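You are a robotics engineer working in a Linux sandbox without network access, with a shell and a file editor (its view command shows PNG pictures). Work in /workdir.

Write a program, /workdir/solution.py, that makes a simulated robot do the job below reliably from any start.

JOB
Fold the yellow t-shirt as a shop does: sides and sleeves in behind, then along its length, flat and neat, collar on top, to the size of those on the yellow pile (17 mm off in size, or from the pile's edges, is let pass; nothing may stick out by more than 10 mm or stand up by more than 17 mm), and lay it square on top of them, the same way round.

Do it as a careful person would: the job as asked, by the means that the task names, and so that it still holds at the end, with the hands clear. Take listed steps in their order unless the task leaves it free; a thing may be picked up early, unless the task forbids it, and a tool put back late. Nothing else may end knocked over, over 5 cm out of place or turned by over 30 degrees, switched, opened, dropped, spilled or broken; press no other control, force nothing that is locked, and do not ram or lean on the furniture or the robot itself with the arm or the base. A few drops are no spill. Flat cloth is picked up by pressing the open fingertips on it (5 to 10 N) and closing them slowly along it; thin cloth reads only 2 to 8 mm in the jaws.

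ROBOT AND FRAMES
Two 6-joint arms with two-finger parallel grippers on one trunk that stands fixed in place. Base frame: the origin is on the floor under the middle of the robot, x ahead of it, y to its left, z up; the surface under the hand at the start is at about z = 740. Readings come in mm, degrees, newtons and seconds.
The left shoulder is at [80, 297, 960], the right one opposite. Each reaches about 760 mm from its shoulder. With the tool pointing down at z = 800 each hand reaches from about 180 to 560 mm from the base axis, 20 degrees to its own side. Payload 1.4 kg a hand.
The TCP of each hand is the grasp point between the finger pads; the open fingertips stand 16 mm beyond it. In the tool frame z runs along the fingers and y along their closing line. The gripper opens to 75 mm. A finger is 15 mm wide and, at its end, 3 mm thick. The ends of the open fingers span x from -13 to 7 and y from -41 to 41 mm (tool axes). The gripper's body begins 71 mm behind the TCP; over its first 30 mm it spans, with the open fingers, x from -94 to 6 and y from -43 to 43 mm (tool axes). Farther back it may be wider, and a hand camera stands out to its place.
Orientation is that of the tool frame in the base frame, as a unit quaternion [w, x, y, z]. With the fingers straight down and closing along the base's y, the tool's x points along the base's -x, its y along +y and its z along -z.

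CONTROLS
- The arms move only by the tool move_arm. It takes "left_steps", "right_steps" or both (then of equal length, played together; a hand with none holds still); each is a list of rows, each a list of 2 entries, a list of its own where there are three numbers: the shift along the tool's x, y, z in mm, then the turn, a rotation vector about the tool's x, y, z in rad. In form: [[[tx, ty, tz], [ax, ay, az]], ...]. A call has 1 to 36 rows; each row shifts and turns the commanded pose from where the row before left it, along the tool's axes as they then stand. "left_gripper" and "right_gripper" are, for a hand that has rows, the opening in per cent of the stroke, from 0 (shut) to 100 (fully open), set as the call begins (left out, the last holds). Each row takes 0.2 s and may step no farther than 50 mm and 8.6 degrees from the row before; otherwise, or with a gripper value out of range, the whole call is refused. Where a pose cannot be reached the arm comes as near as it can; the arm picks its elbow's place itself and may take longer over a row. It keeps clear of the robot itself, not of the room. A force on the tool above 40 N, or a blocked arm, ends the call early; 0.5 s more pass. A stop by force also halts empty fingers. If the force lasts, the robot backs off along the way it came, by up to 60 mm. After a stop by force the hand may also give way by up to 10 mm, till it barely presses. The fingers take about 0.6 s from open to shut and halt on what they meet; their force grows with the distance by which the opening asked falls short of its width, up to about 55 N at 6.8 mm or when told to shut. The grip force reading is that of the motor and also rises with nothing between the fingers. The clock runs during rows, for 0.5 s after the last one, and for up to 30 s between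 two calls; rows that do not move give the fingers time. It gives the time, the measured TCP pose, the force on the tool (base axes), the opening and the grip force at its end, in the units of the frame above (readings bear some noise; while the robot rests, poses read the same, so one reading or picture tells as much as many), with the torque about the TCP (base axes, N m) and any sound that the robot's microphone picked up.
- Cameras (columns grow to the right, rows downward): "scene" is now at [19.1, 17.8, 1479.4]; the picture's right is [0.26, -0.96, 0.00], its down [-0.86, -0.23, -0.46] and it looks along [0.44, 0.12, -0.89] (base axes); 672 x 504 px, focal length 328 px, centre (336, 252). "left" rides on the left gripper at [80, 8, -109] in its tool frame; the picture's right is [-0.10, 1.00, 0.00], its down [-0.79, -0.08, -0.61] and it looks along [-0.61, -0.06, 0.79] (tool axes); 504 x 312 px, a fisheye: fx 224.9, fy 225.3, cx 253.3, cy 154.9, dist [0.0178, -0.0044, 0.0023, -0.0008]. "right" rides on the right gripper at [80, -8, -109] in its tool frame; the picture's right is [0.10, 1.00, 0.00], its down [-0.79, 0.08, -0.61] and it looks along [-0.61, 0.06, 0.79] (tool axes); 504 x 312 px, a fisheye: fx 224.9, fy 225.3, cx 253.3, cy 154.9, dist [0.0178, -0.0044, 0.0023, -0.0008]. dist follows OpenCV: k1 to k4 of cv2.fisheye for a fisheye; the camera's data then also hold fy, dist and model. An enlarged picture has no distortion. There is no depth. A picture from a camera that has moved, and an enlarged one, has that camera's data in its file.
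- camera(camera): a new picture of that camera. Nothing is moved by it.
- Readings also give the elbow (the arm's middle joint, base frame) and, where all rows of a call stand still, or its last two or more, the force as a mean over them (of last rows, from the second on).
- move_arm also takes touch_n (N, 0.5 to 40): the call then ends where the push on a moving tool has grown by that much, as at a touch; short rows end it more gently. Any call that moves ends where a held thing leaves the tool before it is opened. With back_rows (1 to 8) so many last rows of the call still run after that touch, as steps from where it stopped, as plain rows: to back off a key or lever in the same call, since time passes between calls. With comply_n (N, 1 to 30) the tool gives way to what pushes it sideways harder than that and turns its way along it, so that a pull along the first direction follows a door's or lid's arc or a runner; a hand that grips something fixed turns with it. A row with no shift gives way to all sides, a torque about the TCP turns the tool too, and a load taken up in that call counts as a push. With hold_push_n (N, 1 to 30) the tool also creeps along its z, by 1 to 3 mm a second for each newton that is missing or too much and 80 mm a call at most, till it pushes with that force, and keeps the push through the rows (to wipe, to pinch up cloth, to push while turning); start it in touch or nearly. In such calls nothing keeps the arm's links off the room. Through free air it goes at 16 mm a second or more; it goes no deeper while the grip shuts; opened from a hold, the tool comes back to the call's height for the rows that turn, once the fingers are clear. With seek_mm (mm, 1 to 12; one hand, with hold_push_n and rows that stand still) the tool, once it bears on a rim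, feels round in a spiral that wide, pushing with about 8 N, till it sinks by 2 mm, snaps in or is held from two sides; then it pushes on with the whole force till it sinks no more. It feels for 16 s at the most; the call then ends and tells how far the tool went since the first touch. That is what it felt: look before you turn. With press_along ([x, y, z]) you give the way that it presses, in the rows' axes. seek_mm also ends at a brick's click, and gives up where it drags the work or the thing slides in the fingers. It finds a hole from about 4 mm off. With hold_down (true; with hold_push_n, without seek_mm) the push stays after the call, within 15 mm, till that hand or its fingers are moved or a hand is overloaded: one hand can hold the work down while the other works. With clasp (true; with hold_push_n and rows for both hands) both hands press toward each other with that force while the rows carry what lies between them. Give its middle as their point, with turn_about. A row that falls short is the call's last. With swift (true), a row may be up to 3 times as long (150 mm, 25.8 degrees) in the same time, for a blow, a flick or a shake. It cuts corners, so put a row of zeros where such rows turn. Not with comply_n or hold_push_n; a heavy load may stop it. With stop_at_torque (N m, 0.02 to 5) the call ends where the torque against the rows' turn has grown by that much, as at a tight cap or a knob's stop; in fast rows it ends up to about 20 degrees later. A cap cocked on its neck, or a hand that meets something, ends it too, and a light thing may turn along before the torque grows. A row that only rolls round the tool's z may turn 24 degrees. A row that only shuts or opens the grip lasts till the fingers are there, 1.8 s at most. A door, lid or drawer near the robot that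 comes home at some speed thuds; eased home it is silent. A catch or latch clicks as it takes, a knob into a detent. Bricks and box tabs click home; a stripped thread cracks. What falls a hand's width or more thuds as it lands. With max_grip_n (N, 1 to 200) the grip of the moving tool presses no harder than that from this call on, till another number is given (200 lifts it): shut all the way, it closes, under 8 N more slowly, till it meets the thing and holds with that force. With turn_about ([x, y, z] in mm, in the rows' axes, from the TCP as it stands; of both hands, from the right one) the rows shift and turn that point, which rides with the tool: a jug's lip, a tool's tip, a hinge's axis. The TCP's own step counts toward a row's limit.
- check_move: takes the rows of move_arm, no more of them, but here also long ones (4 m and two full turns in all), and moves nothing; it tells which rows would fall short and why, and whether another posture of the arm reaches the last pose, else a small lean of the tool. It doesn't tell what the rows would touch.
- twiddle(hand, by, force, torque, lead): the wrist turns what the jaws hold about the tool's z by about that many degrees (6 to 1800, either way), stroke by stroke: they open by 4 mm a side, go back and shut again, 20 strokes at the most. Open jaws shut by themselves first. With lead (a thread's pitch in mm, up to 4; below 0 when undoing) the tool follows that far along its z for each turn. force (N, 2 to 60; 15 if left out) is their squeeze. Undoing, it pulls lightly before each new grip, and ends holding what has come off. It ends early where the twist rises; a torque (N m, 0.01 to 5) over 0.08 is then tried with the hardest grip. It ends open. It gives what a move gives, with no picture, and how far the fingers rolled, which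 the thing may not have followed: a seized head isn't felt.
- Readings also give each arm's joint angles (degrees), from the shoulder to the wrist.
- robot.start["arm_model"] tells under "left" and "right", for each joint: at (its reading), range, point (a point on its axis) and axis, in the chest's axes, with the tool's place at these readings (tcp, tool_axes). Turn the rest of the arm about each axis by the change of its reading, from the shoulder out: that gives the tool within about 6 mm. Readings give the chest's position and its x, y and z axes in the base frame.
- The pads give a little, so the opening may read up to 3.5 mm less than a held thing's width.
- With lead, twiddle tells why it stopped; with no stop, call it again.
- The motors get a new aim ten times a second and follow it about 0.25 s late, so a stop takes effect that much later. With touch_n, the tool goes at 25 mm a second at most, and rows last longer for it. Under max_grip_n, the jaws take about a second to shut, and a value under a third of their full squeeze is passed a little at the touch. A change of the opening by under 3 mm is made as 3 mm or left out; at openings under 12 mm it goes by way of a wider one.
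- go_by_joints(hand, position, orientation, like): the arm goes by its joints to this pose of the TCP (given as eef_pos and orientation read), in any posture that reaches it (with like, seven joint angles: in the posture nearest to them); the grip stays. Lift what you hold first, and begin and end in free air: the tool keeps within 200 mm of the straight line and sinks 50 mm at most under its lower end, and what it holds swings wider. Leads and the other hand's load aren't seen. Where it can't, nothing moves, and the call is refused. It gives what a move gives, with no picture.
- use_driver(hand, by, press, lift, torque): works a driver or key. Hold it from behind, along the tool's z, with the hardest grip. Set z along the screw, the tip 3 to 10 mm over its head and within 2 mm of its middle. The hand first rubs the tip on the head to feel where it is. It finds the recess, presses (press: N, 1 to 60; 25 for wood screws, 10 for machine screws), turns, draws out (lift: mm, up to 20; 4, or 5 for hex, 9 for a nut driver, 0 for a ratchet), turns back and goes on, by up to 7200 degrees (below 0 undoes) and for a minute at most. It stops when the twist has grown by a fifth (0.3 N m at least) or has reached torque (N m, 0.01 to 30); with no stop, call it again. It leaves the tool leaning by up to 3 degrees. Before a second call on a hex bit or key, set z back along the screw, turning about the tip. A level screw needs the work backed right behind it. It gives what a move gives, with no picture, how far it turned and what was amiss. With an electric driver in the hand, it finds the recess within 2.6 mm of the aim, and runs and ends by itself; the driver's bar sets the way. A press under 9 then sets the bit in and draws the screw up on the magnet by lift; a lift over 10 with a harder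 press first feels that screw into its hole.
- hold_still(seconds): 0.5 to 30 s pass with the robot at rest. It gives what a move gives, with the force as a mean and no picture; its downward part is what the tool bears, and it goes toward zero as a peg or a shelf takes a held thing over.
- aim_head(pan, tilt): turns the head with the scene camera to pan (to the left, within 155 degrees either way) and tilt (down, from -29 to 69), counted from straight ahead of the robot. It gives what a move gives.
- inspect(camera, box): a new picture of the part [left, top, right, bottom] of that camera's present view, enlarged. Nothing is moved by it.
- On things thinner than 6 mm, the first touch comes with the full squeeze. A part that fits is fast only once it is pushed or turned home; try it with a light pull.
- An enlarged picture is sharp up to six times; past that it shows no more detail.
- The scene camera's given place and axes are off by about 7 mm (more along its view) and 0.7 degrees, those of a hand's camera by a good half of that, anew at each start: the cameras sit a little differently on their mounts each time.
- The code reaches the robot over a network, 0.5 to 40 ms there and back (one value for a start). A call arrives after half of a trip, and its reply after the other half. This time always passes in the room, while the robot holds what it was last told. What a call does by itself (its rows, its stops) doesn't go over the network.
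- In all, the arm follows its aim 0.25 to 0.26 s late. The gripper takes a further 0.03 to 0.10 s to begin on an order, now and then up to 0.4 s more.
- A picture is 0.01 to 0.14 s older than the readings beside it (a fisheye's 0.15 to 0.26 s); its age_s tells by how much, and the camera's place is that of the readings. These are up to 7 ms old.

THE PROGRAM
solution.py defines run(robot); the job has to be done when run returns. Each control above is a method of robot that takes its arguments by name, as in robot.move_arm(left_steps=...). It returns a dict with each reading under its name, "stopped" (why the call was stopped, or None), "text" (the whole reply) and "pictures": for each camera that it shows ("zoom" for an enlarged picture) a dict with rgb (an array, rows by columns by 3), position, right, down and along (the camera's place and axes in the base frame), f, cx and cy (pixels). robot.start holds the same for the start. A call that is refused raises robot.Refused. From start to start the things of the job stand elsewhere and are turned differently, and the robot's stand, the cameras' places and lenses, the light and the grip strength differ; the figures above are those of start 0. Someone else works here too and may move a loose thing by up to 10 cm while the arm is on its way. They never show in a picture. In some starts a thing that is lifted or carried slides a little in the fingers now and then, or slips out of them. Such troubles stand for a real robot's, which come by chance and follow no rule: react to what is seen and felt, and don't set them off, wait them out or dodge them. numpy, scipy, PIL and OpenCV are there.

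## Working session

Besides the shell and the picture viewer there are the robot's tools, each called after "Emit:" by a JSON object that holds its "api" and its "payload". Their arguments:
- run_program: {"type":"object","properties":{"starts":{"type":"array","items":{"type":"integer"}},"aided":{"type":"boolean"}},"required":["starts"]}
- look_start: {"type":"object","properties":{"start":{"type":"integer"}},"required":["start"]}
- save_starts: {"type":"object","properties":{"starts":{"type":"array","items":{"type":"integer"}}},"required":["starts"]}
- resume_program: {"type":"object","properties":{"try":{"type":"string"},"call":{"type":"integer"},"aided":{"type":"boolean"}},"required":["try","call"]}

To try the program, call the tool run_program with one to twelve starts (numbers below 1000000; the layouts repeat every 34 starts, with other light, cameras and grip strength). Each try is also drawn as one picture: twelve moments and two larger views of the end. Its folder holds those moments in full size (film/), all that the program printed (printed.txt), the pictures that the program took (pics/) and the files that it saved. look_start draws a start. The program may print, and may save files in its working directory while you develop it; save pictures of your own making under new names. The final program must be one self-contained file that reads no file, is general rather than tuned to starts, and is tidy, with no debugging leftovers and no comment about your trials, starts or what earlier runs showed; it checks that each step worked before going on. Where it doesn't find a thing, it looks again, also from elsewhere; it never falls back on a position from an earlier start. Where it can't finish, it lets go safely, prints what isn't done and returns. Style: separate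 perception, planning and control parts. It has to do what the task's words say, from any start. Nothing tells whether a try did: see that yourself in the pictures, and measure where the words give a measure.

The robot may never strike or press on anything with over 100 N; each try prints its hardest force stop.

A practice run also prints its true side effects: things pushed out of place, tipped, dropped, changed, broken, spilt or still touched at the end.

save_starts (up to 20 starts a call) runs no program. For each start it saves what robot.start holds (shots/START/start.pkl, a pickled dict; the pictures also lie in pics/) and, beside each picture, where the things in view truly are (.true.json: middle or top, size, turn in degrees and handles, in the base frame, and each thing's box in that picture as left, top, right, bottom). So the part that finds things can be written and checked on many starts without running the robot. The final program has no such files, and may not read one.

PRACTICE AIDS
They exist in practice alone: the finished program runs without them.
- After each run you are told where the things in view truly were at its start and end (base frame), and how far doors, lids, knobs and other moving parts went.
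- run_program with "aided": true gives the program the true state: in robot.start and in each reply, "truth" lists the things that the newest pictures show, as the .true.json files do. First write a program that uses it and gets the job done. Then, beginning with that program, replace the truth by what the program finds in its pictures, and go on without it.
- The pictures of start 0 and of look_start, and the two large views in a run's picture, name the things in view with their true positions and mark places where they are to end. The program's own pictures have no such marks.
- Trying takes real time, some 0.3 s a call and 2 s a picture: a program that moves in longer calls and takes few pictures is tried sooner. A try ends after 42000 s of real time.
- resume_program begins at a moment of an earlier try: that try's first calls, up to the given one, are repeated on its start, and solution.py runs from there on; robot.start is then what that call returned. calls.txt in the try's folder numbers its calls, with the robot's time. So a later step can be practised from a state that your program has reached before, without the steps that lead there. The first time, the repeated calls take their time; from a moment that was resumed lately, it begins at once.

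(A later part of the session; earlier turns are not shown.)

```bash
cd /workdir/dev; ls -la f*.py mkf.sh; wc -l f1.py f2.py f3.py f4.py f5.py; cat mkf.sh; cat f1.py
```

```text
-rw-r--r-- 1 agent agent 34228 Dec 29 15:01 f1.py
-rw-r--r-- 1 agent agent 32513 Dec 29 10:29 f1_030.py
-rw-r--r-- 1 agent agent 32513 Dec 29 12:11 f1_031.py
-rw-r--r-- 1 agent agent 32513 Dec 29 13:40 f1_032.py
-rw-r--r-- 1 agent agent 34123 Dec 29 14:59 f1_033.py
-rw-r--r-- 1 agent agent 10955 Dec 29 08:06 f2.py
-rw-r--r-- 1 agent agent 29085 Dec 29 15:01 f3.py
-rw-r--r-- 1 agent agent 28160 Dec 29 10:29 f3_030.py
-rw-r--r-- 1 agent agent 29135 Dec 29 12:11 f3_031.py
-rw-r--r-- 1 agent agent 29373 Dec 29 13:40 f3_032.py
-rw-r--r-- 1 agent agent 29131 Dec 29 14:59 f3_033.py
-rw-r--r-- 1 agent agent  9186 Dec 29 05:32 f3_old.py
-rw-r--r-- 1 agent agent 24303 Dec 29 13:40 f4.py
-rw-r--r-- 1 agent agent 24262 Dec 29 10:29 f4_030.py
-rw-r--r-- 1 agent agent 24254 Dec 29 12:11 f4_031.py
-rw-r--r-- 1 agent agent 24254 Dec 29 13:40 f4_032.py
-rw-r--r-- 1 agent agent 24303 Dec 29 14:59 f4_033.py
-rw-r--r-- 1 agent agent  8042 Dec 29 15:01 f5.py
-rw-r--r-- 1 agent agent  8237 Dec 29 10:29 f5_030.py
-rw-r--r-- 1 agent agent  8335 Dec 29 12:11 f5_031.py
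-rw-r--r-- 1 agent agent  8335 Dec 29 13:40 f5_032.py
-rw-r--r-- 1 agent agent  8335 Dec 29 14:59 f5_033.py
-rw-r--r-- 1 agent agent  3083 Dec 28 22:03 fake.py
-rw-r--r-- 1 agent agent  4910 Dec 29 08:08 fake2.py
-rw-r--r-- 1 agent agent  1528 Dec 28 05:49 fit1.py
-rw-r--r-- 1 agent agent  1279 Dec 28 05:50 fit2.py
-rw-r--r-- 1 agent agent  1256 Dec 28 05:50 fit3.py
-rw-r--r-- 1 agent agent   572 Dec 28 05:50 fit4.py
-rw-r--r-- 1 agent agent  1381 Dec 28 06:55 fit5.py
-rw-r--r-- 1 agent agent  1825 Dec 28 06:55 fit6.py
-rw-r--r-- 1 agent agent  1464 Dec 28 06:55 fit7.py
-rw-r--r-- 1 agent agent  1123 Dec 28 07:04 fit8.py
-rw-r--r-- 1 agent agent  1276 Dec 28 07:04 fit9.py
-rwxr-xr-x 1 agent agent   340 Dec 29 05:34 mkf.sh
   679 f1.py
   202 f2.py
   512 f3.py
   476 f4.py
   177 f5.py
  2046 total
#!/bin/sh
# mkf.sh tail.py : development build;  mkf.sh : final build
cd /workdir/dev
if [ -n "$1" ]; then cat f1.py f2.py f3.py f4.py f5.py dbg2.py "$@" > ../solution.py
else cat f1.py f2.py f3.py f4.py f5.py | grep -vE '^\s*(if astray: )?(note|state|keep|peek|probe|hard|shot)\(' > ../solution.py; fi
python3 -m py_compile ../solution.py
"""Folds the yellow t-shirt as a shop does and lays it square on the pile.

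The shirt is turned, laid on its face with one side folded in, folded on the other side and along its length, and then
drawn onto the pile and squared up. Lengths are in mm and angles in degrees; joint angles and rotation vectors are in
radians. The parts of this file: geometry, perception, planning (arms, cloth), control, and the job itself.
"""
import contextlib
import copy
from dataclasses import astuple, dataclass, replace

import cv2
import numpy as np
from scipy import ndimage
from scipy.optimize import least_squares
from scipy.spatial import cKDTree
from scipy.spatial.transform import Rotation as Rot


class Setback(Exception):
    """A step has gone wrong; another look and another try may mend it."""


# ---------------------------------------------------------------- geometry

def wrap(degrees):
    return (degrees + 180) % 360 - 180


def direction(degrees):
    return np.array([np.cos(np.radians(degrees)), np.sin(np.radians(degrees))])


def bearing(way):
    return np.degrees(np.arctan2(way[..., 1], way[..., 0]))


def rotated(point, degrees):
    return point[0] * direction(degrees) + point[1] * direction(degrees + 90)


def rectangle(u0, u1, half_width):
    return np.array([(u0, half_width), (u0, -half_width), (u1, -half_width), (u1, half_width)], float)


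def mirrored(half):
    """The whole outline from its left half, which ends on the middle line."""
    return np.vstack([half, np.array(half[-2::-1]) * (1, -1)])


def along_outline(outline, spacing):
    return np.vstack([np.linspace(a, b, max(1, int(np.linalg.norm(b - a) / spacing)), endpoint=False)
                      for a, b in zip(outline, np.roll(outline, -1, 0))])


def signed_area(ring):
    return (ring[:, 0] * np.roll(ring[:, 1], -1) - ring[:, 1] * np.roll(ring[:, 0], -1)).sum() / 2


def outward_normals(ring, reach):
    tangent = np.roll(ring, -reach, 0) - np.roll(ring, reach, 0)
    tangent /= np.linalg.norm(tangent, axis=1, keepdims=True) + 1e-9
    return np.sign(signed_area(ring)) * tangent[:, ::-1] * (1, -1)


def line_fit(x, y):
    """Slope and offset of a line through the points, little swayed by bumps."""
    fit = np.polyfit(x, y, 1)
    for _ in range(5):
        fit = np.polyfit(x, y, 1, w=1 / np.hypot(1, (y - np.polyval(fit, x)) / 3))
    return fit


class Frame:
    """A shirt's place on the table: u runs toward the collar from the middle of the other end, v to the left."""

    def __init__(self, origin, angle):
        self.origin, self.angle = np.array(origin, float), float(angle)
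        self.u, self.v = direction(angle), direction(angle + 90)

    @classmethod
    def through(cls, point, xy, angle):
        """The frame at this angle whose point (u, v) lies at xy."""
        return cls(xy - rotated(point, angle), angle)

    def at(self, u, v):
        return self.origin + np.multiply.outer(u, self.u) + np.multiply.outer(v, self.v)

    def put(self, points):
        return self.at(*np.moveaxis(np.asarray(points, float), -1, 0))

    def local(self, xy):
        return (np.asarray(xy) - self.origin) @ np.array([self.u, self.v]).T

    def moved(self, shift, turn=0.0, about=(0, 0)):
        """The frame with its point `about` shifted along u and v, and turned about that point."""
        return Frame.through(about, self.put(np.add(about, shift)), self.angle + turn)


TABLE_Z = 740.0
PLATE = np.array([[-120.0, -415.0, 820.0], [163.0, 415.0, 882.0]])      # the box that carries the arms

OPEN_MIDDLE = (216.0, 0.0)
OPEN_OUTLINE = mirrored([(0, 164.5), (259, 165), (261, 169), (251, 195), (252, 204), (330, 256), (339, 255), (363, 216),
                         (388, 170), (406, 127), (430, 65), (442, 53), (433, 42), (428, 22), (427, 0)])
FIRST_FOLD = np.array([(0.0, 96.0), (418.0, 99.0)])        # its line, on the shirt lying face down
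FLAPPED_OUTLINE = np.vstack([FIRST_FOLD, OPEN_OUTLINE[OPEN_OUTLINE[:, 1] < 80]])

FOLDED_LENGTH, FOLDED_WIDTH = 229.0, 189.0
FOLDED_MIDDLE = (112.0, 0.0)
PILE_OUTLINE = mirrored([(1, 50), (9, 85), (25, 91), (200, 91), (204, 88), (213, 62), (221, 50), (214, 38), (210, 0)])
PILE_MIDDLE = (113.0, 2.0)
PILE_TOP_Z, PILE_RIM_Z = 782.0, 768.0       # where cloth comes to lie on the pile, and where its outline is widest
PRINT_HEIGHT = 22.0                         # of the folded shirt's print over what the shirt lies on


# ---------------------------------------------------------------- perception

class Camera:
    """A picture with its lens and its pose in the base frame."""

    def __init__(self, picture):
        self.rgb = picture["rgb"]
        self.position = np.array(picture["position"], float)
        axes = np.array([picture["right"], picture["down"], picture["along"]], float).T
        self.axes = Rot.from_matrix(axes).as_matrix()
        self.focal = np.array([picture["f"], picture.get("fy", picture["f"])], float)
        self.centre = np.array([picture["cx"], picture["cy"]], float) - 0.5
        self.dist = np.array(picture["dist"]) if picture.get("model") == "fisheye" else None

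    def moved(self, change, pivot):
        """The camera shifted by change[:3] and turned by the rotation vector change[3:] about the pivot."""
        other, turn = copy.copy(self), Rot.from_rotvec(change[3:]).as_matrix()
        other.position = pivot + turn @ (self.position - pivot) + change[:3]
        other.axes = turn @ self.axes
        return other

    def _bend(self, angle):
        return 1 + sum(k * angle ** (2 * i + 2) for i, k in enumerate(self.dist))

    def project(self, points):
        local = (np.asarray(points, float) - self.position) @ self.axes
        if self.dist is None:
            return self.centre + self.focal * local[..., :2] / local[..., 2:]
        radius = np.linalg.norm(local[..., :2], axis=-1, keepdims=True) + 1e-9
        angle = np.arctan2(radius, local[..., 2:])
        return self.centre + self.focal * local[..., :2] / radius * angle * self._bend(angle)

    def pixels(self, xy, z):
        return self.project(np.concatenate([xy, np.full_like(xy[..., :1], z)], -1)).astype(np.float32)

    def local_rays(self, pixels):
        flat = (np.asarray(pixels, float) - self.centre) / self.focal
        if self.dist is None:
            rays = np.concatenate([flat, np.ones_like(flat[..., :1])], -1)
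            return rays / np.linalg.norm(rays, axis=-1, keepdims=True)
        angle = radius = np.linalg.norm(flat, axis=-1, keepdims=True) + 1e-9
        for _ in range(5):
            angle = radius / self._bend(angle)
        return np.concatenate([flat / radius * np.sin(angle), np.cos(angle)], -1)

    def hit(self, local_rays, z):
        """Where rays meet the level plane at height z."""
        rays = local_rays @ self.axes.T
        return self.position[:2] + rays[:, :2] * ((z - self.position[2]) / np.minimum(rays[:, 2], -0.02))[:, None]

    def seen_at(self, xy, z, plane):
        """Where points at height z appear in a view from above that is drawn for the height of the plane."""
        foot, height = self.position[:2], self.position[2]
        return foot + (xy - foot) * (height - plane) / (height - z)


class Grid:
    """The cells of a view from above: rows run against x, columns against y."""

    X, Y, CELL = (960, 60), (700, -760), 1.5

    def __init__(self):
        x, y = np.arange(*self.X, -self.CELL), np.arange(*self.Y, -self.CELL)
        self.xy = np.stack(np.meshgrid(x, y, indexing="ij"), -1)

    def index(self, xy):
        """(column, row) of base-frame points."""
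        return (self.xy[0, 0] - xy)[..., ::-1] / self.CELL

    def point(self, index):
        return self.xy[0, 0] - self.CELL * np.asarray(index, float)[..., ::-1]

    def fill(self, polygon):
        mask = np.zeros(self.xy.shape[:2], np.uint8)
        cv2.fillPoly(mask, [np.round(self.index(polygon) * 16).astype(np.int32)], 1, shift=4)
        return mask > 0

    def sample(self, image, xy):
        at = self.index(xy)
        return ndimage.map_coordinates(image, [at[..., 1], at[..., 0]], order=1, mode="nearest")

    def area(self, mask):
        return mask.sum() * self.CELL ** 2

    def contour(self, mask):
        contours, _ = cv2.findContours(mask.astype(np.uint8), cv2.RETR_EXTERNAL, cv2.CHAIN_APPROX_NONE)
        return self.point(max(contours, key=len)[:, 0])

    def distance(self, mask):
        """The signed distance to the edge of the mask, below zero inside."""
        mask = mask.astype(np.uint8)
        outside = cv2.distanceTransform(1 - mask, cv2.DIST_L2, cv2.DIST_MASK_PRECISE)
        inside = cv2.distanceTransform(mask, cv2.DIST_L2, cv2.DIST_MASK_PRECISE)
        return cv2.GaussianBlur((outside - inside + mask - 0.5) * self.CELL, (0, 0), 1.0)


GRID = Grid()


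def linear_light(rgb, blur):
    """The logarithm of each colour's light with the tone curve undone, so that sun and shade differ by a constant."""
    level = cv2.GaussianBlur(rgb.astype(np.float32), (0, 0), blur)
    return np.log((level + 6) / (268 - level))


def yellowness(rgb):
    light = linear_light(rgb, 0.8)
    return light[..., 1] - light[..., 2]


def brightness(rgb, blur=0.8):
    return cv2.GaussianBlur(rgb.max(2).astype(np.float32), (0, 0), blur)


def cloth_level(values):
    """The yellowness half way between the table's and the cloth's."""
    level = 0.8
    for _ in range(3):
        if min((values > level).sum(), (values < level).sum()) < 50:
            break
        level = (np.median(values[values > level]) + np.median(values[values < level])) / 2
    return float(np.clip(level, 0.55, 1.15))


def ink(rgb):
    """1 on the shirt's print, which is darker and less red than the cloth round it; 0 on cloth, table and robot."""
    light = linear_light(rgb, 1.0)
    red, yellow = light[..., 0] - light[..., 1], light[..., 1] - light[..., 2]
    cloth = (yellow > 0.8) & (light[..., 0] > -1.15)
    if not cloth.any():
        return np.zeros_like(red)
    pale = np.clip((np.median(red[cloth]) - red - 0.15) / 0.3, 0, 1)
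    coloured = np.clip((yellow - 0.2 * np.median(yellow[cloth])) / 0.1, 0, 1)
    return pale * coloured * (light[..., 1] < np.percentile(light[..., 1][cloth], 80))


def edge_rays(camera):
    """Rays (camera axes) down to the places where cloth meets table, leaving out the dark robot."""
    yellow, bright = yellowness(camera.rgb), brightness(camera.rgb)
    level = cloth_level(yellow[bright > 70])
    cloth = yellow > level
    if not (cloth & (bright > 70)).any():
        return np.zeros((0, 3))
    usable = ~ndimage.binary_dilation(bright < 0.5 * np.percentile(bright[cloth & (bright > 70)], 25), iterations=4)
    pixels = []
    for axis, (a, b) in enumerate(((np.s_[:, :-1], np.s_[:, 1:]), (np.s_[:-1], np.s_[1:]))):
        rows, columns = np.nonzero((cloth[a] != cloth[b]) & usable[a])
        found = np.c_[columns, rows].astype(float)
        first, second = yellow[a][rows, columns], yellow[b][rows, columns]
        found[:, axis] += (level - first) / (second - first)
        pixels.append(found)
    rays = camera.local_rays(np.vstack(pixels))
    return rays[rays @ camera.axes[2] < -0.15]


def register(camera, field, z, prior, pivot):
    """Move the camera till the cloth edges that it sees lie on those of the distance field.

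    Gives the move, its covariance, and which edge points then agree.
    """
    rays = edge_rays(camera)
    rays = rays[np.abs(GRID.sample(field, camera.hit(rays, z))) < 80]
    rays = rays[::max(1, len(rays) // 500)]
    change, belief = np.zeros(6), np.linalg.inv(prior)
    if len(rays) < 30:
        return change, prior, np.zeros(1, bool)

    def gaps(move):
        return GRID.sample(field, camera.moved(move, pivot).hit(rays, z))

    for width in (40, 30, 20, 14, 10, 7, 5, 4, 3, 2.5, 2, 2, 2):
        gap = gaps(change)
        slope = np.array([(gaps(change + step) - gap) / step.sum() for step in np.diag([0.3] * 3 + [0.001] * 3)]).T
        noise = np.maximum(np.linalg.norm(slope[:, 3:], axis=1) / camera.focal[0], 1.0)
        weight = 1 / (1 + (gap / noise / width) ** 2) ** 2 / (2 * noise * width) ** 2
        normal = slope.T @ (weight[:, None] * slope) + belief
        change = change - np.linalg.solve(normal, slope.T @ (weight * gap) + belief @ change)
    return change, np.linalg.inv(normal), np.abs(gap) < 2.5 * noise


def steadied(camera, earlier, pile):
    """A hand's camera, moved till the table round the pile lies as in an earlier picture from about the same place."""
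    pixels = np.stack(np.meshgrid(np.arange(12, 492, 3), np.arange(12, 300, 3)), -1).reshape(-1, 2)
    rays = earlier.local_rays(pixels)
    rim = earlier.pixels(along_outline(pile.put(rectangle(-70, 300, 165)), 20), PILE_TOP_Z)
    off_pile = np.array([cv2.pointPolygonTest(rim, (float(x), float(y)), False) < 0 for x, y in pixels])
< truncated lines 349-472 >
...cells.any(1)], end * u, -np.inf).max(1)


class SpreadShirt(Shirt):
    """A shirt lying wide. Its outline is bent smoothly onto the cloth's edge, to tell where each point has got to."""

    KNOTS = np.array([(u, v) for u in (0, 110, 220, 330, 440) for v in (-260, -130, 0, 130, 260)], float)
    FREEDOM = np.r_[40, 25, 25, [9] * len(KNOTS)]

    def __init__(self, stage, view, mask, guess):
        super().__init__(stage, view, mask)
        self.guess, self.weights = guess, np.zeros((len(self.FREEDOM), 2))
        points, edge = along_outline(stage.outline, 5), guess.local(GRID.contour(mask))
        edge, edge_normals, basis = edge[::3], outward_normals(edge, 4)[::3], self._basis(points)
        for width in (30, 30, 20, 20, 14, 10, 10, 7, 7, 5, 5, 4, 4):
            bent = points + basis @ self.weights
            normals = outward_normals(bent, 1)
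            ours, theirs = np.c_[bent, width * normals], np.c_[edge, width * edge_normals]
            i = np.r_[np.arange(len(bent)), cKDTree(ours).query(theirs)[1]]
            j = np.r_[cKDTree(theirs).query(ours)[1], np.arange(len(edge))]
            gaps = np.linalg.norm(edge[j] - bent[i], axis=1)
            trust = 1 / (1 + (gaps / width) ** 2) / width
            ways = np.vstack([normals[i], 0.15 * normals[i, ::-1] * (1, -1)]) * np.tile(trust, 2)[:, None]
            rows = (np.tile(basis[i], (2, 1))[:, :, None] * ways[:, None]).reshape(len(ways), -1)
            wanted = (np.tile(edge[j] - points[i], (2, 1)) * ways).sum(1)
            self.weights = np.linalg.solve(rows.T @ rows + 4 * np.eye(rows.shape[1]), rows.T @ wanted).reshape(-1, 2)
        self.fits = (gaps < 8).mean() > 0.72 and np.abs(self.weights[1:]).max() < 3.5
        hem, collar = self.at((0, 0)), self.at((430, 0))
        self.frame = Frame(hem, guess.angle + wrap(bearing(collar - hem) - guess.angle))
        note(f"{stage.name}: shift {guess.local(hem)} {self.frame.angle - guess.angle:.1f} share {(gaps < 8).mean():.2f} strain {np.abs(self.weights[1:]).max():.1f} at {self.frame.put(OPEN_MIDDLE)} {self.frame.angle:.1f}")
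        keep(stage.name, view, self.frame, [self.at(along_outline(stage.outline, 10))])

    def _basis(self, points):
        bumps = np.exp(-((points[..., None, :] - self.KNOTS) ** 2).sum(-1) / (2 * 110 ** 2))
        return np.concatenate([np.ones_like(points[..., :1]), (points - (220, 0)) / 200, bumps], -1) * self.FREEDOM

    def at(self, points):
        points = np.asarray(points, float)
        return self.guess.put(points + self._basis(points) @ self.weights)


class FoldedShirt(Shirt):
    """A shirt with both sides folded in: its frame runs along them."""

    def __init__(self, stage, view, mask, guess):
        super().__init__(stage, view, mask)
        length = stage.outline[:, 0].max()
        frame = Frame.through((length / 2, 0), GRID.xy[mask].mean(0), guess.angle)
        for _ in range(3):
            slope, offset = np.mean([line_fit(*self.side_edge(frame, side, (20, length - 45))) for side in (1, -1)], 0)
            frame = frame.moved((0, offset), np.degrees(np.arctan(slope)))
            frame = frame.moved((np.median(self.end_edge(frame, -1, (-70, 70))[1]), 0))
        self.frame = Frame(frame.origin, wrap(frame.angle))
        self.sides = {side: self.side_edge(frame, side, (10, length - 35)) for side in (1, -1)}
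        self.collar_end = self.end_edge(frame, 1, (-85, 85))
        self.length = np.percentile(self.collar_end[1], 95)
        self.width = np.median(self.sides[1][1]) - np.median(self.sides[-1][1])
        self.fits = abs(self.length - length) < 50 and abs(self.width - FOLDED_WIDTH) < 40
        ring = frame.local(GRID.contour(mask))
        self.rim = np.c_[ring, outward_normals(ring, 5)][::2]
        note(f"{stage.name}: at {frame.origin} {frame.angle:.1f} shift {guess.local(frame.origin)} {frame.angle - guess.angle:.1f} left {self.sides[1][1][::int(length / 10)]} right {self.sides[-1][1][::int(length / 10)]} end {self.length:.0f} width {self.width:.0f} {self.collar_end[1][::17]}")
        keep(stage.name, view, frame, [frame.put(stage.outline)], z=view.z, u=(-40, length + 30), v=(-150, 150))

    def side_at(self, side, u):
        return float(np.interp(u, *self.sides[side]))


class Packet(FoldedShirt):
    """The fully folded shirt. Where its edges don't stand out, it is followed by its print."""

    PRINT_U, PRINT_V = (6, 170), (-57, 58)

    def __init__(self, stage, view, mask, guess):
        super().__init__(stage, view, mask, guess)
        # A thick thing seen at a slant looks larger than it is; two heights together leave its true outline.
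        self.field = GRID.distance(mask & View(view.camera, view.z - 4).cloth & View(view.camera, view.z + 4).cloth)
        self.template = self._print(view.camera, ink(view.camera.rgb), self.frame, TABLE_Z + PRINT_HEIGHT, 0)

    def _print(self, camera, image, frame, z, margin):
        u, v = (np.arange(a - margin, b + margin, GRID.CELL) for a, b in (self.PRINT_U, self.PRINT_V))
        pixels = camera.pixels(frame.at(*np.meshgrid(u, v, indexing="ij")), z)
        return cv2.GaussianBlur(cv2.remap(image, pixels, None, cv2.INTER_LINEAR), (0, 0), 1.2)

    def find_print(self, camera, guess, reach=45, turn=24):
        """The shirt's frame on the pile as its print tells it, or None."""
        image, found = ink(camera.rgb), []
        for angle in np.arange(-turn, turn + 1, 1.5):
            frame = guess.moved((0, 0), angle, FOLDED_MIDDLE)
            seen = self._print(camera, image, frame, PILE_TOP_Z + PRINT_HEIGHT, reach)
            scores = np.nan_to_num(cv2.matchTemplate(seen, self.template, cv2.TM_CCOEFF_NORMED))
            _, score, _, place = cv2.minMaxLoc(scores)
            found.append((score, frame.angle, *frame.put(np.array(place[::-1]) * GRID.CELL - reach + FOLDED_MIDDLE)))
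        found = np.array(found)
        _, angle, *middle = np.average(found, 0, np.exp((found[:, 0] - found[:, 0].max()) / 0.015))
        note(f"  print {guess.local(middle) - FOLDED_MIDDLE} {angle - guess.angle:.1f} score {found[:, 0].max():.2f}")
        return Frame.through(FOLDED_MIDDLE, middle, angle) if found[:, 0].max() > 0.45 else None

    def find_on_pile(self, camera, bare, guess):
        """The shirt's frame on the pile, seen from above, or None. `bare` is the distance field of the pile alone.

        The print gives a first idea. Unless the shirt hangs far over, the outlines of shirt and pile together then
        have to make the one that is seen.
        """
        printed = self.find_print(camera, guess)
        if printed is None or GRID.sample(bare, printed.put(PACKET.outline)).max() > 60:
            return printed
        rays = edge_rays(camera)
        heights = np.interp(printed.local(camera.hit(rays, PILE_TOP_Z + 12))[:, 0], (150, 215), (PRINT_HEIGHT - 2, 7))
        edge = printed.local(camera.hit(rays, PILE_TOP_Z + heights)) - FOLDED_MIDDLE
        to_pile = GRID.sample(bare, camera.hit(rays, PILE_RIM_Z))
        near = np.nonzero((np.minimum(to_pile, GRID.sample(self.field, self.frame.put(edge + FOLDED_MIDDLE))) < 25)
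                          & (to_pile > -8))[0]
        if len(near) < 100:
            return printed
        edge, to_pile = edge[near[::len(near) // 100]], to_pile[near[::len(near) // 100]]
        steps = np.arange(-20, 21, 2.0)
        moves = np.stack(np.meshgrid(steps, steps, steps[::2] / 2), -1).reshape(-1, 3)
        (u, v), (cos, sin) = np.moveaxis(edge - moves[:, None, :2], -1, 0), direction(moves[:, 2:])
        points = np.stack([u * cos + v * sin, v * cos - u * sin], -1)
        gaps = np.minimum(GRID.sample(self.field, self.frame.put(points + FOLDED_MIDDLE)), to_pile)
        costs = 12 * np.log1p((gaps / 4) ** 2).mean(1) + ((moves / (7, 7, 4)) ** 2).sum(1) / 2
        move = np.average(moves, 0, np.exp(costs.min() - costs))
        note(f"  union {move} cost {costs.min():.1f} overhang {np.percentile(to_pile, [50, 90, 98])}")
        return printed.moved(move[:2], move[2], FOLDED_MIDDLE)


@dataclass(eq=False)
class Stage:
    """A stage of the folding: the shirt's outline, the height at which it shows, and how it is measured."""
    name: str
    outline: np.ndarray
    z: float
    kind: type


OPEN = Stage("open", OPEN_OUTLINE, TABLE_Z + 2, SpreadShirt)
FLAPPED = Stage("folded on one side", FLAPPED_OUTLINE, TABLE_Z + 2, SpreadShirt)
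STRIP = Stage("folded on both sides", rectangle(0, 430, FOLDED_WIDTH / 2), TABLE_Z + 6, FoldedShirt)
PACKET = Stage("folded", rectangle(0, 225, FOLDED_WIDTH / 2), TABLE_Z + 14, Packet)


def follow_edges(view, mask, rim, guess, reach, turn):
    """The frame in which the rim (u, v, outward normal) lies on the cloth's edge, or None. The robot may hide some."""
    bright = view.render(brightness(view.camera.rgb, 1.0))
    dark = ndimage.binary_dilation(bright < 0.5 * np.percentile(bright[mask], 25), iterations=3) & ~mask
    field, dark, points, normals = GRID.distance(mask), dark.astype(np.float32), rim[:, :2], rim[:, 2:]

    def place(x):
        return guess.moved(x[:2], x[2], points.mean(0))

    def gaps(x):
        hidden = GRID.sample(dark, place(x).put(points + 5 * normals)) > 0.5
        return np.where(hidden, 4.0, GRID.sample(field, place(x).put(points)))

    def fit(x, width):
        return least_squares(gaps, x, loss="cauchy", f_scale=width, x_scale=[1, 1, 0.6], max_nfev=15)

    shifts = (-0.6 * reach, 0, 0.6 * reach)
    starts = sorted(((du, dv, angle) for du in shifts for dv in shifts for angle in (-turn / 2, turn / 2)),
                    key=lambda x: np.minimum(np.abs(gaps(x)), 25).sum())
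    x = fit(min((fit(x, 6) for x in starts[:3]), key=lambda result: result.cost).x, 2.5).x
    note(f"  edges {x} share {(np.abs(gaps(x)) < 3.5).mean():.2f}")
    sound = (np.abs(gaps(x)) < 3.5).mean() > 0.35 and np.hypot(*x[:2]) < 1.6 * reach and abs(x[2]) < 2 * turn
    return place(x) if sound else None


class Eyes:
    """Finds the shirt and the pile with the scene camera."""

    AIMS = ((-10, 60), (-24, 64), (4, 56), (-10, 60))      # of the head: pan and tilt

    def __init__(self, robot):
        self.robot, self.scene, self.pile, self.pile_view = robot, None, None, None
        self.alarmed = False

    def close_up(self, polygon, z):
        """An enlarged picture of the polygon."""
        pixels, size = self.scene.pixels(polygon, z), np.array(self.scene.rgb.shape[1::-1])
        half = min((np.ptp(pixels, axis=0) / size).max(), 1) * size / 2
        middle = np.clip((pixels.max(0) + pixels.min(0)) / 2, half, size - half)
        box = [int(x) for x in np.r_[middle - half, middle + half]]
        return Camera(self.robot.inspect(camera="scene", box=box)["pictures"]["zoom"])

    def _view(self, polygon, z):
        return View(self.close_up(polygon, z), z, polygon)

    def _off_pile(self):
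        return True if self.pile is None else ~GRID.fill(self.pile.put(rectangle(-14, 234, 106)))

    def glimpse(self, stage, guess):
        """The patch of cloth that lies where the shirt is guessed to be."""
        around = rectangle(-60, stage.outline[:, 0].max() + 60, 300 if stage.kind is SpreadShirt else 200)
        view = self._view(guess.put(around), stage.z)
        return Shirt(stage, view, view.patch(guess.put(stage.outline), self._off_pile()))

    def _measure(self, stage, guess):
        """The shirt near the guess, if it lies there as it should at this stage; else None."""
        seen = self.glimpse(stage, guess)
        fullness = GRID.area(seen.mask) / abs(signed_area(stage.outline))
        note(f"  area {fullness:.2f} whole {seen.view.shows_all_of(seen.mask)}")
        if not (0.72 < fullness < 1.25 and seen.view.shows_all_of(seen.mask)):
            return None
        shirt = stage.kind(stage, seen.view, seen.mask, guess)
        return shirt if shirt.fits else None

    def search(self, stages):
        """Look all over the table for the pile, and for the shirt at one of the (stage, angles)."""
        for pan, tilt in self.AIMS:
            self.robot.aim_head(pan=pan, tilt=tilt)
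            self.scene = Camera(self.robot.camera(camera="scene")["pictures"]["scene"])
            for stage, angles in stages:
                rough = match_outline((View(self.scene, stage.z).cloth & self._off_pile()) - 0.5, stage.outline, angles)
                pile = find_pile(View(self.scene, PILE_RIM_Z), rough.put(stage.outline))
                note(f"SEARCH {stage.name} aim {pan} rough {rough.origin} {rough.angle:.0f} pile {pile and (pile.put(PILE_MIDDLE), round(pile.angle, 1))}")
                self.pile = pile or self.pile
                shirt = self.pile and self._measure(stage, rough)
                if shirt:
                    return shirt
        raise Setback("the shirt can't be found lying flat" if self.pile else "the pile can't be found")

    def find(self, places):
        """The shirt at one of the (stage, frame), or wherever else it has got to."""
        for stage, frame in places:
            shirt = self._measure(stage, frame)
            if shirt:
                return shirt
        return self.search([(stage, frame.angle + np.arange(-40, 41, 4)) for stage, frame in places])

    def measure_pile(self, packet):
        """Look closely at the pile. Gives False if it isn't where it was, after searching for it."""
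        self.pile_view = self._view(self.pile.put(rectangle(-120, 350, 220)), PILE_RIM_Z)
        pile = find_pile(self.pile_view, packet.frame.put(rectangle(0, packet.length, packet.width / 2 + 5)))
        note(f"PILE {pile and (pile.put((108, 0)), round(pile.angle, 1))}")
        if pile is None:
            self.search([(PACKET, [packet.frame.angle])])
        self.pile = pile or self.pile
        return pile is not None

    def check_unmoved(self, view):
        """Make sure that no cloth has come to lie where the view showed none. Twice in a row, it is only the light."""
        bare = view.seen & GRID.fill(view.polygon) & (GRID.distance(view.cloth) > 8)
        new = ndimage.binary_opening(self._view(view.polygon, view.z).cloth & bare, iterations=2)
        note(f"  new cloth {GRID.area(new):.0f}")
        self.alarmed = GRID.area(new) > 1500 and not self.alarmed
        if self.alarmed:
            raise Setback("something on the table has been moved")

    def follow(self, shirt, part, guess, reach, turn):
        """The frame of a folded shirt that is being pulled, from a part of its rim that is on the table; or None."""
        rim = shirt.rim[part(*shirt.rim[:, :2].T)]
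        view = self._view(guess.put(rim[:, :2].mean(0) + rectangle(-160, 160, 160)), shirt.stage.z)
        mask = view.patch(guess.put(rim[:, :2].mean(0) + rectangle(-50, 50, 50)))
        found = follow_edges(view, mask, rim, guess, reach, turn) if mask.any() else None
        keep("follow", view, guess, [(found or guess).put(rim[i:i + 1, :2]) for i in range(0, len(rim), 2)], z=view.z, u=(-90, 330), v=(-190, 190))
        return found
```

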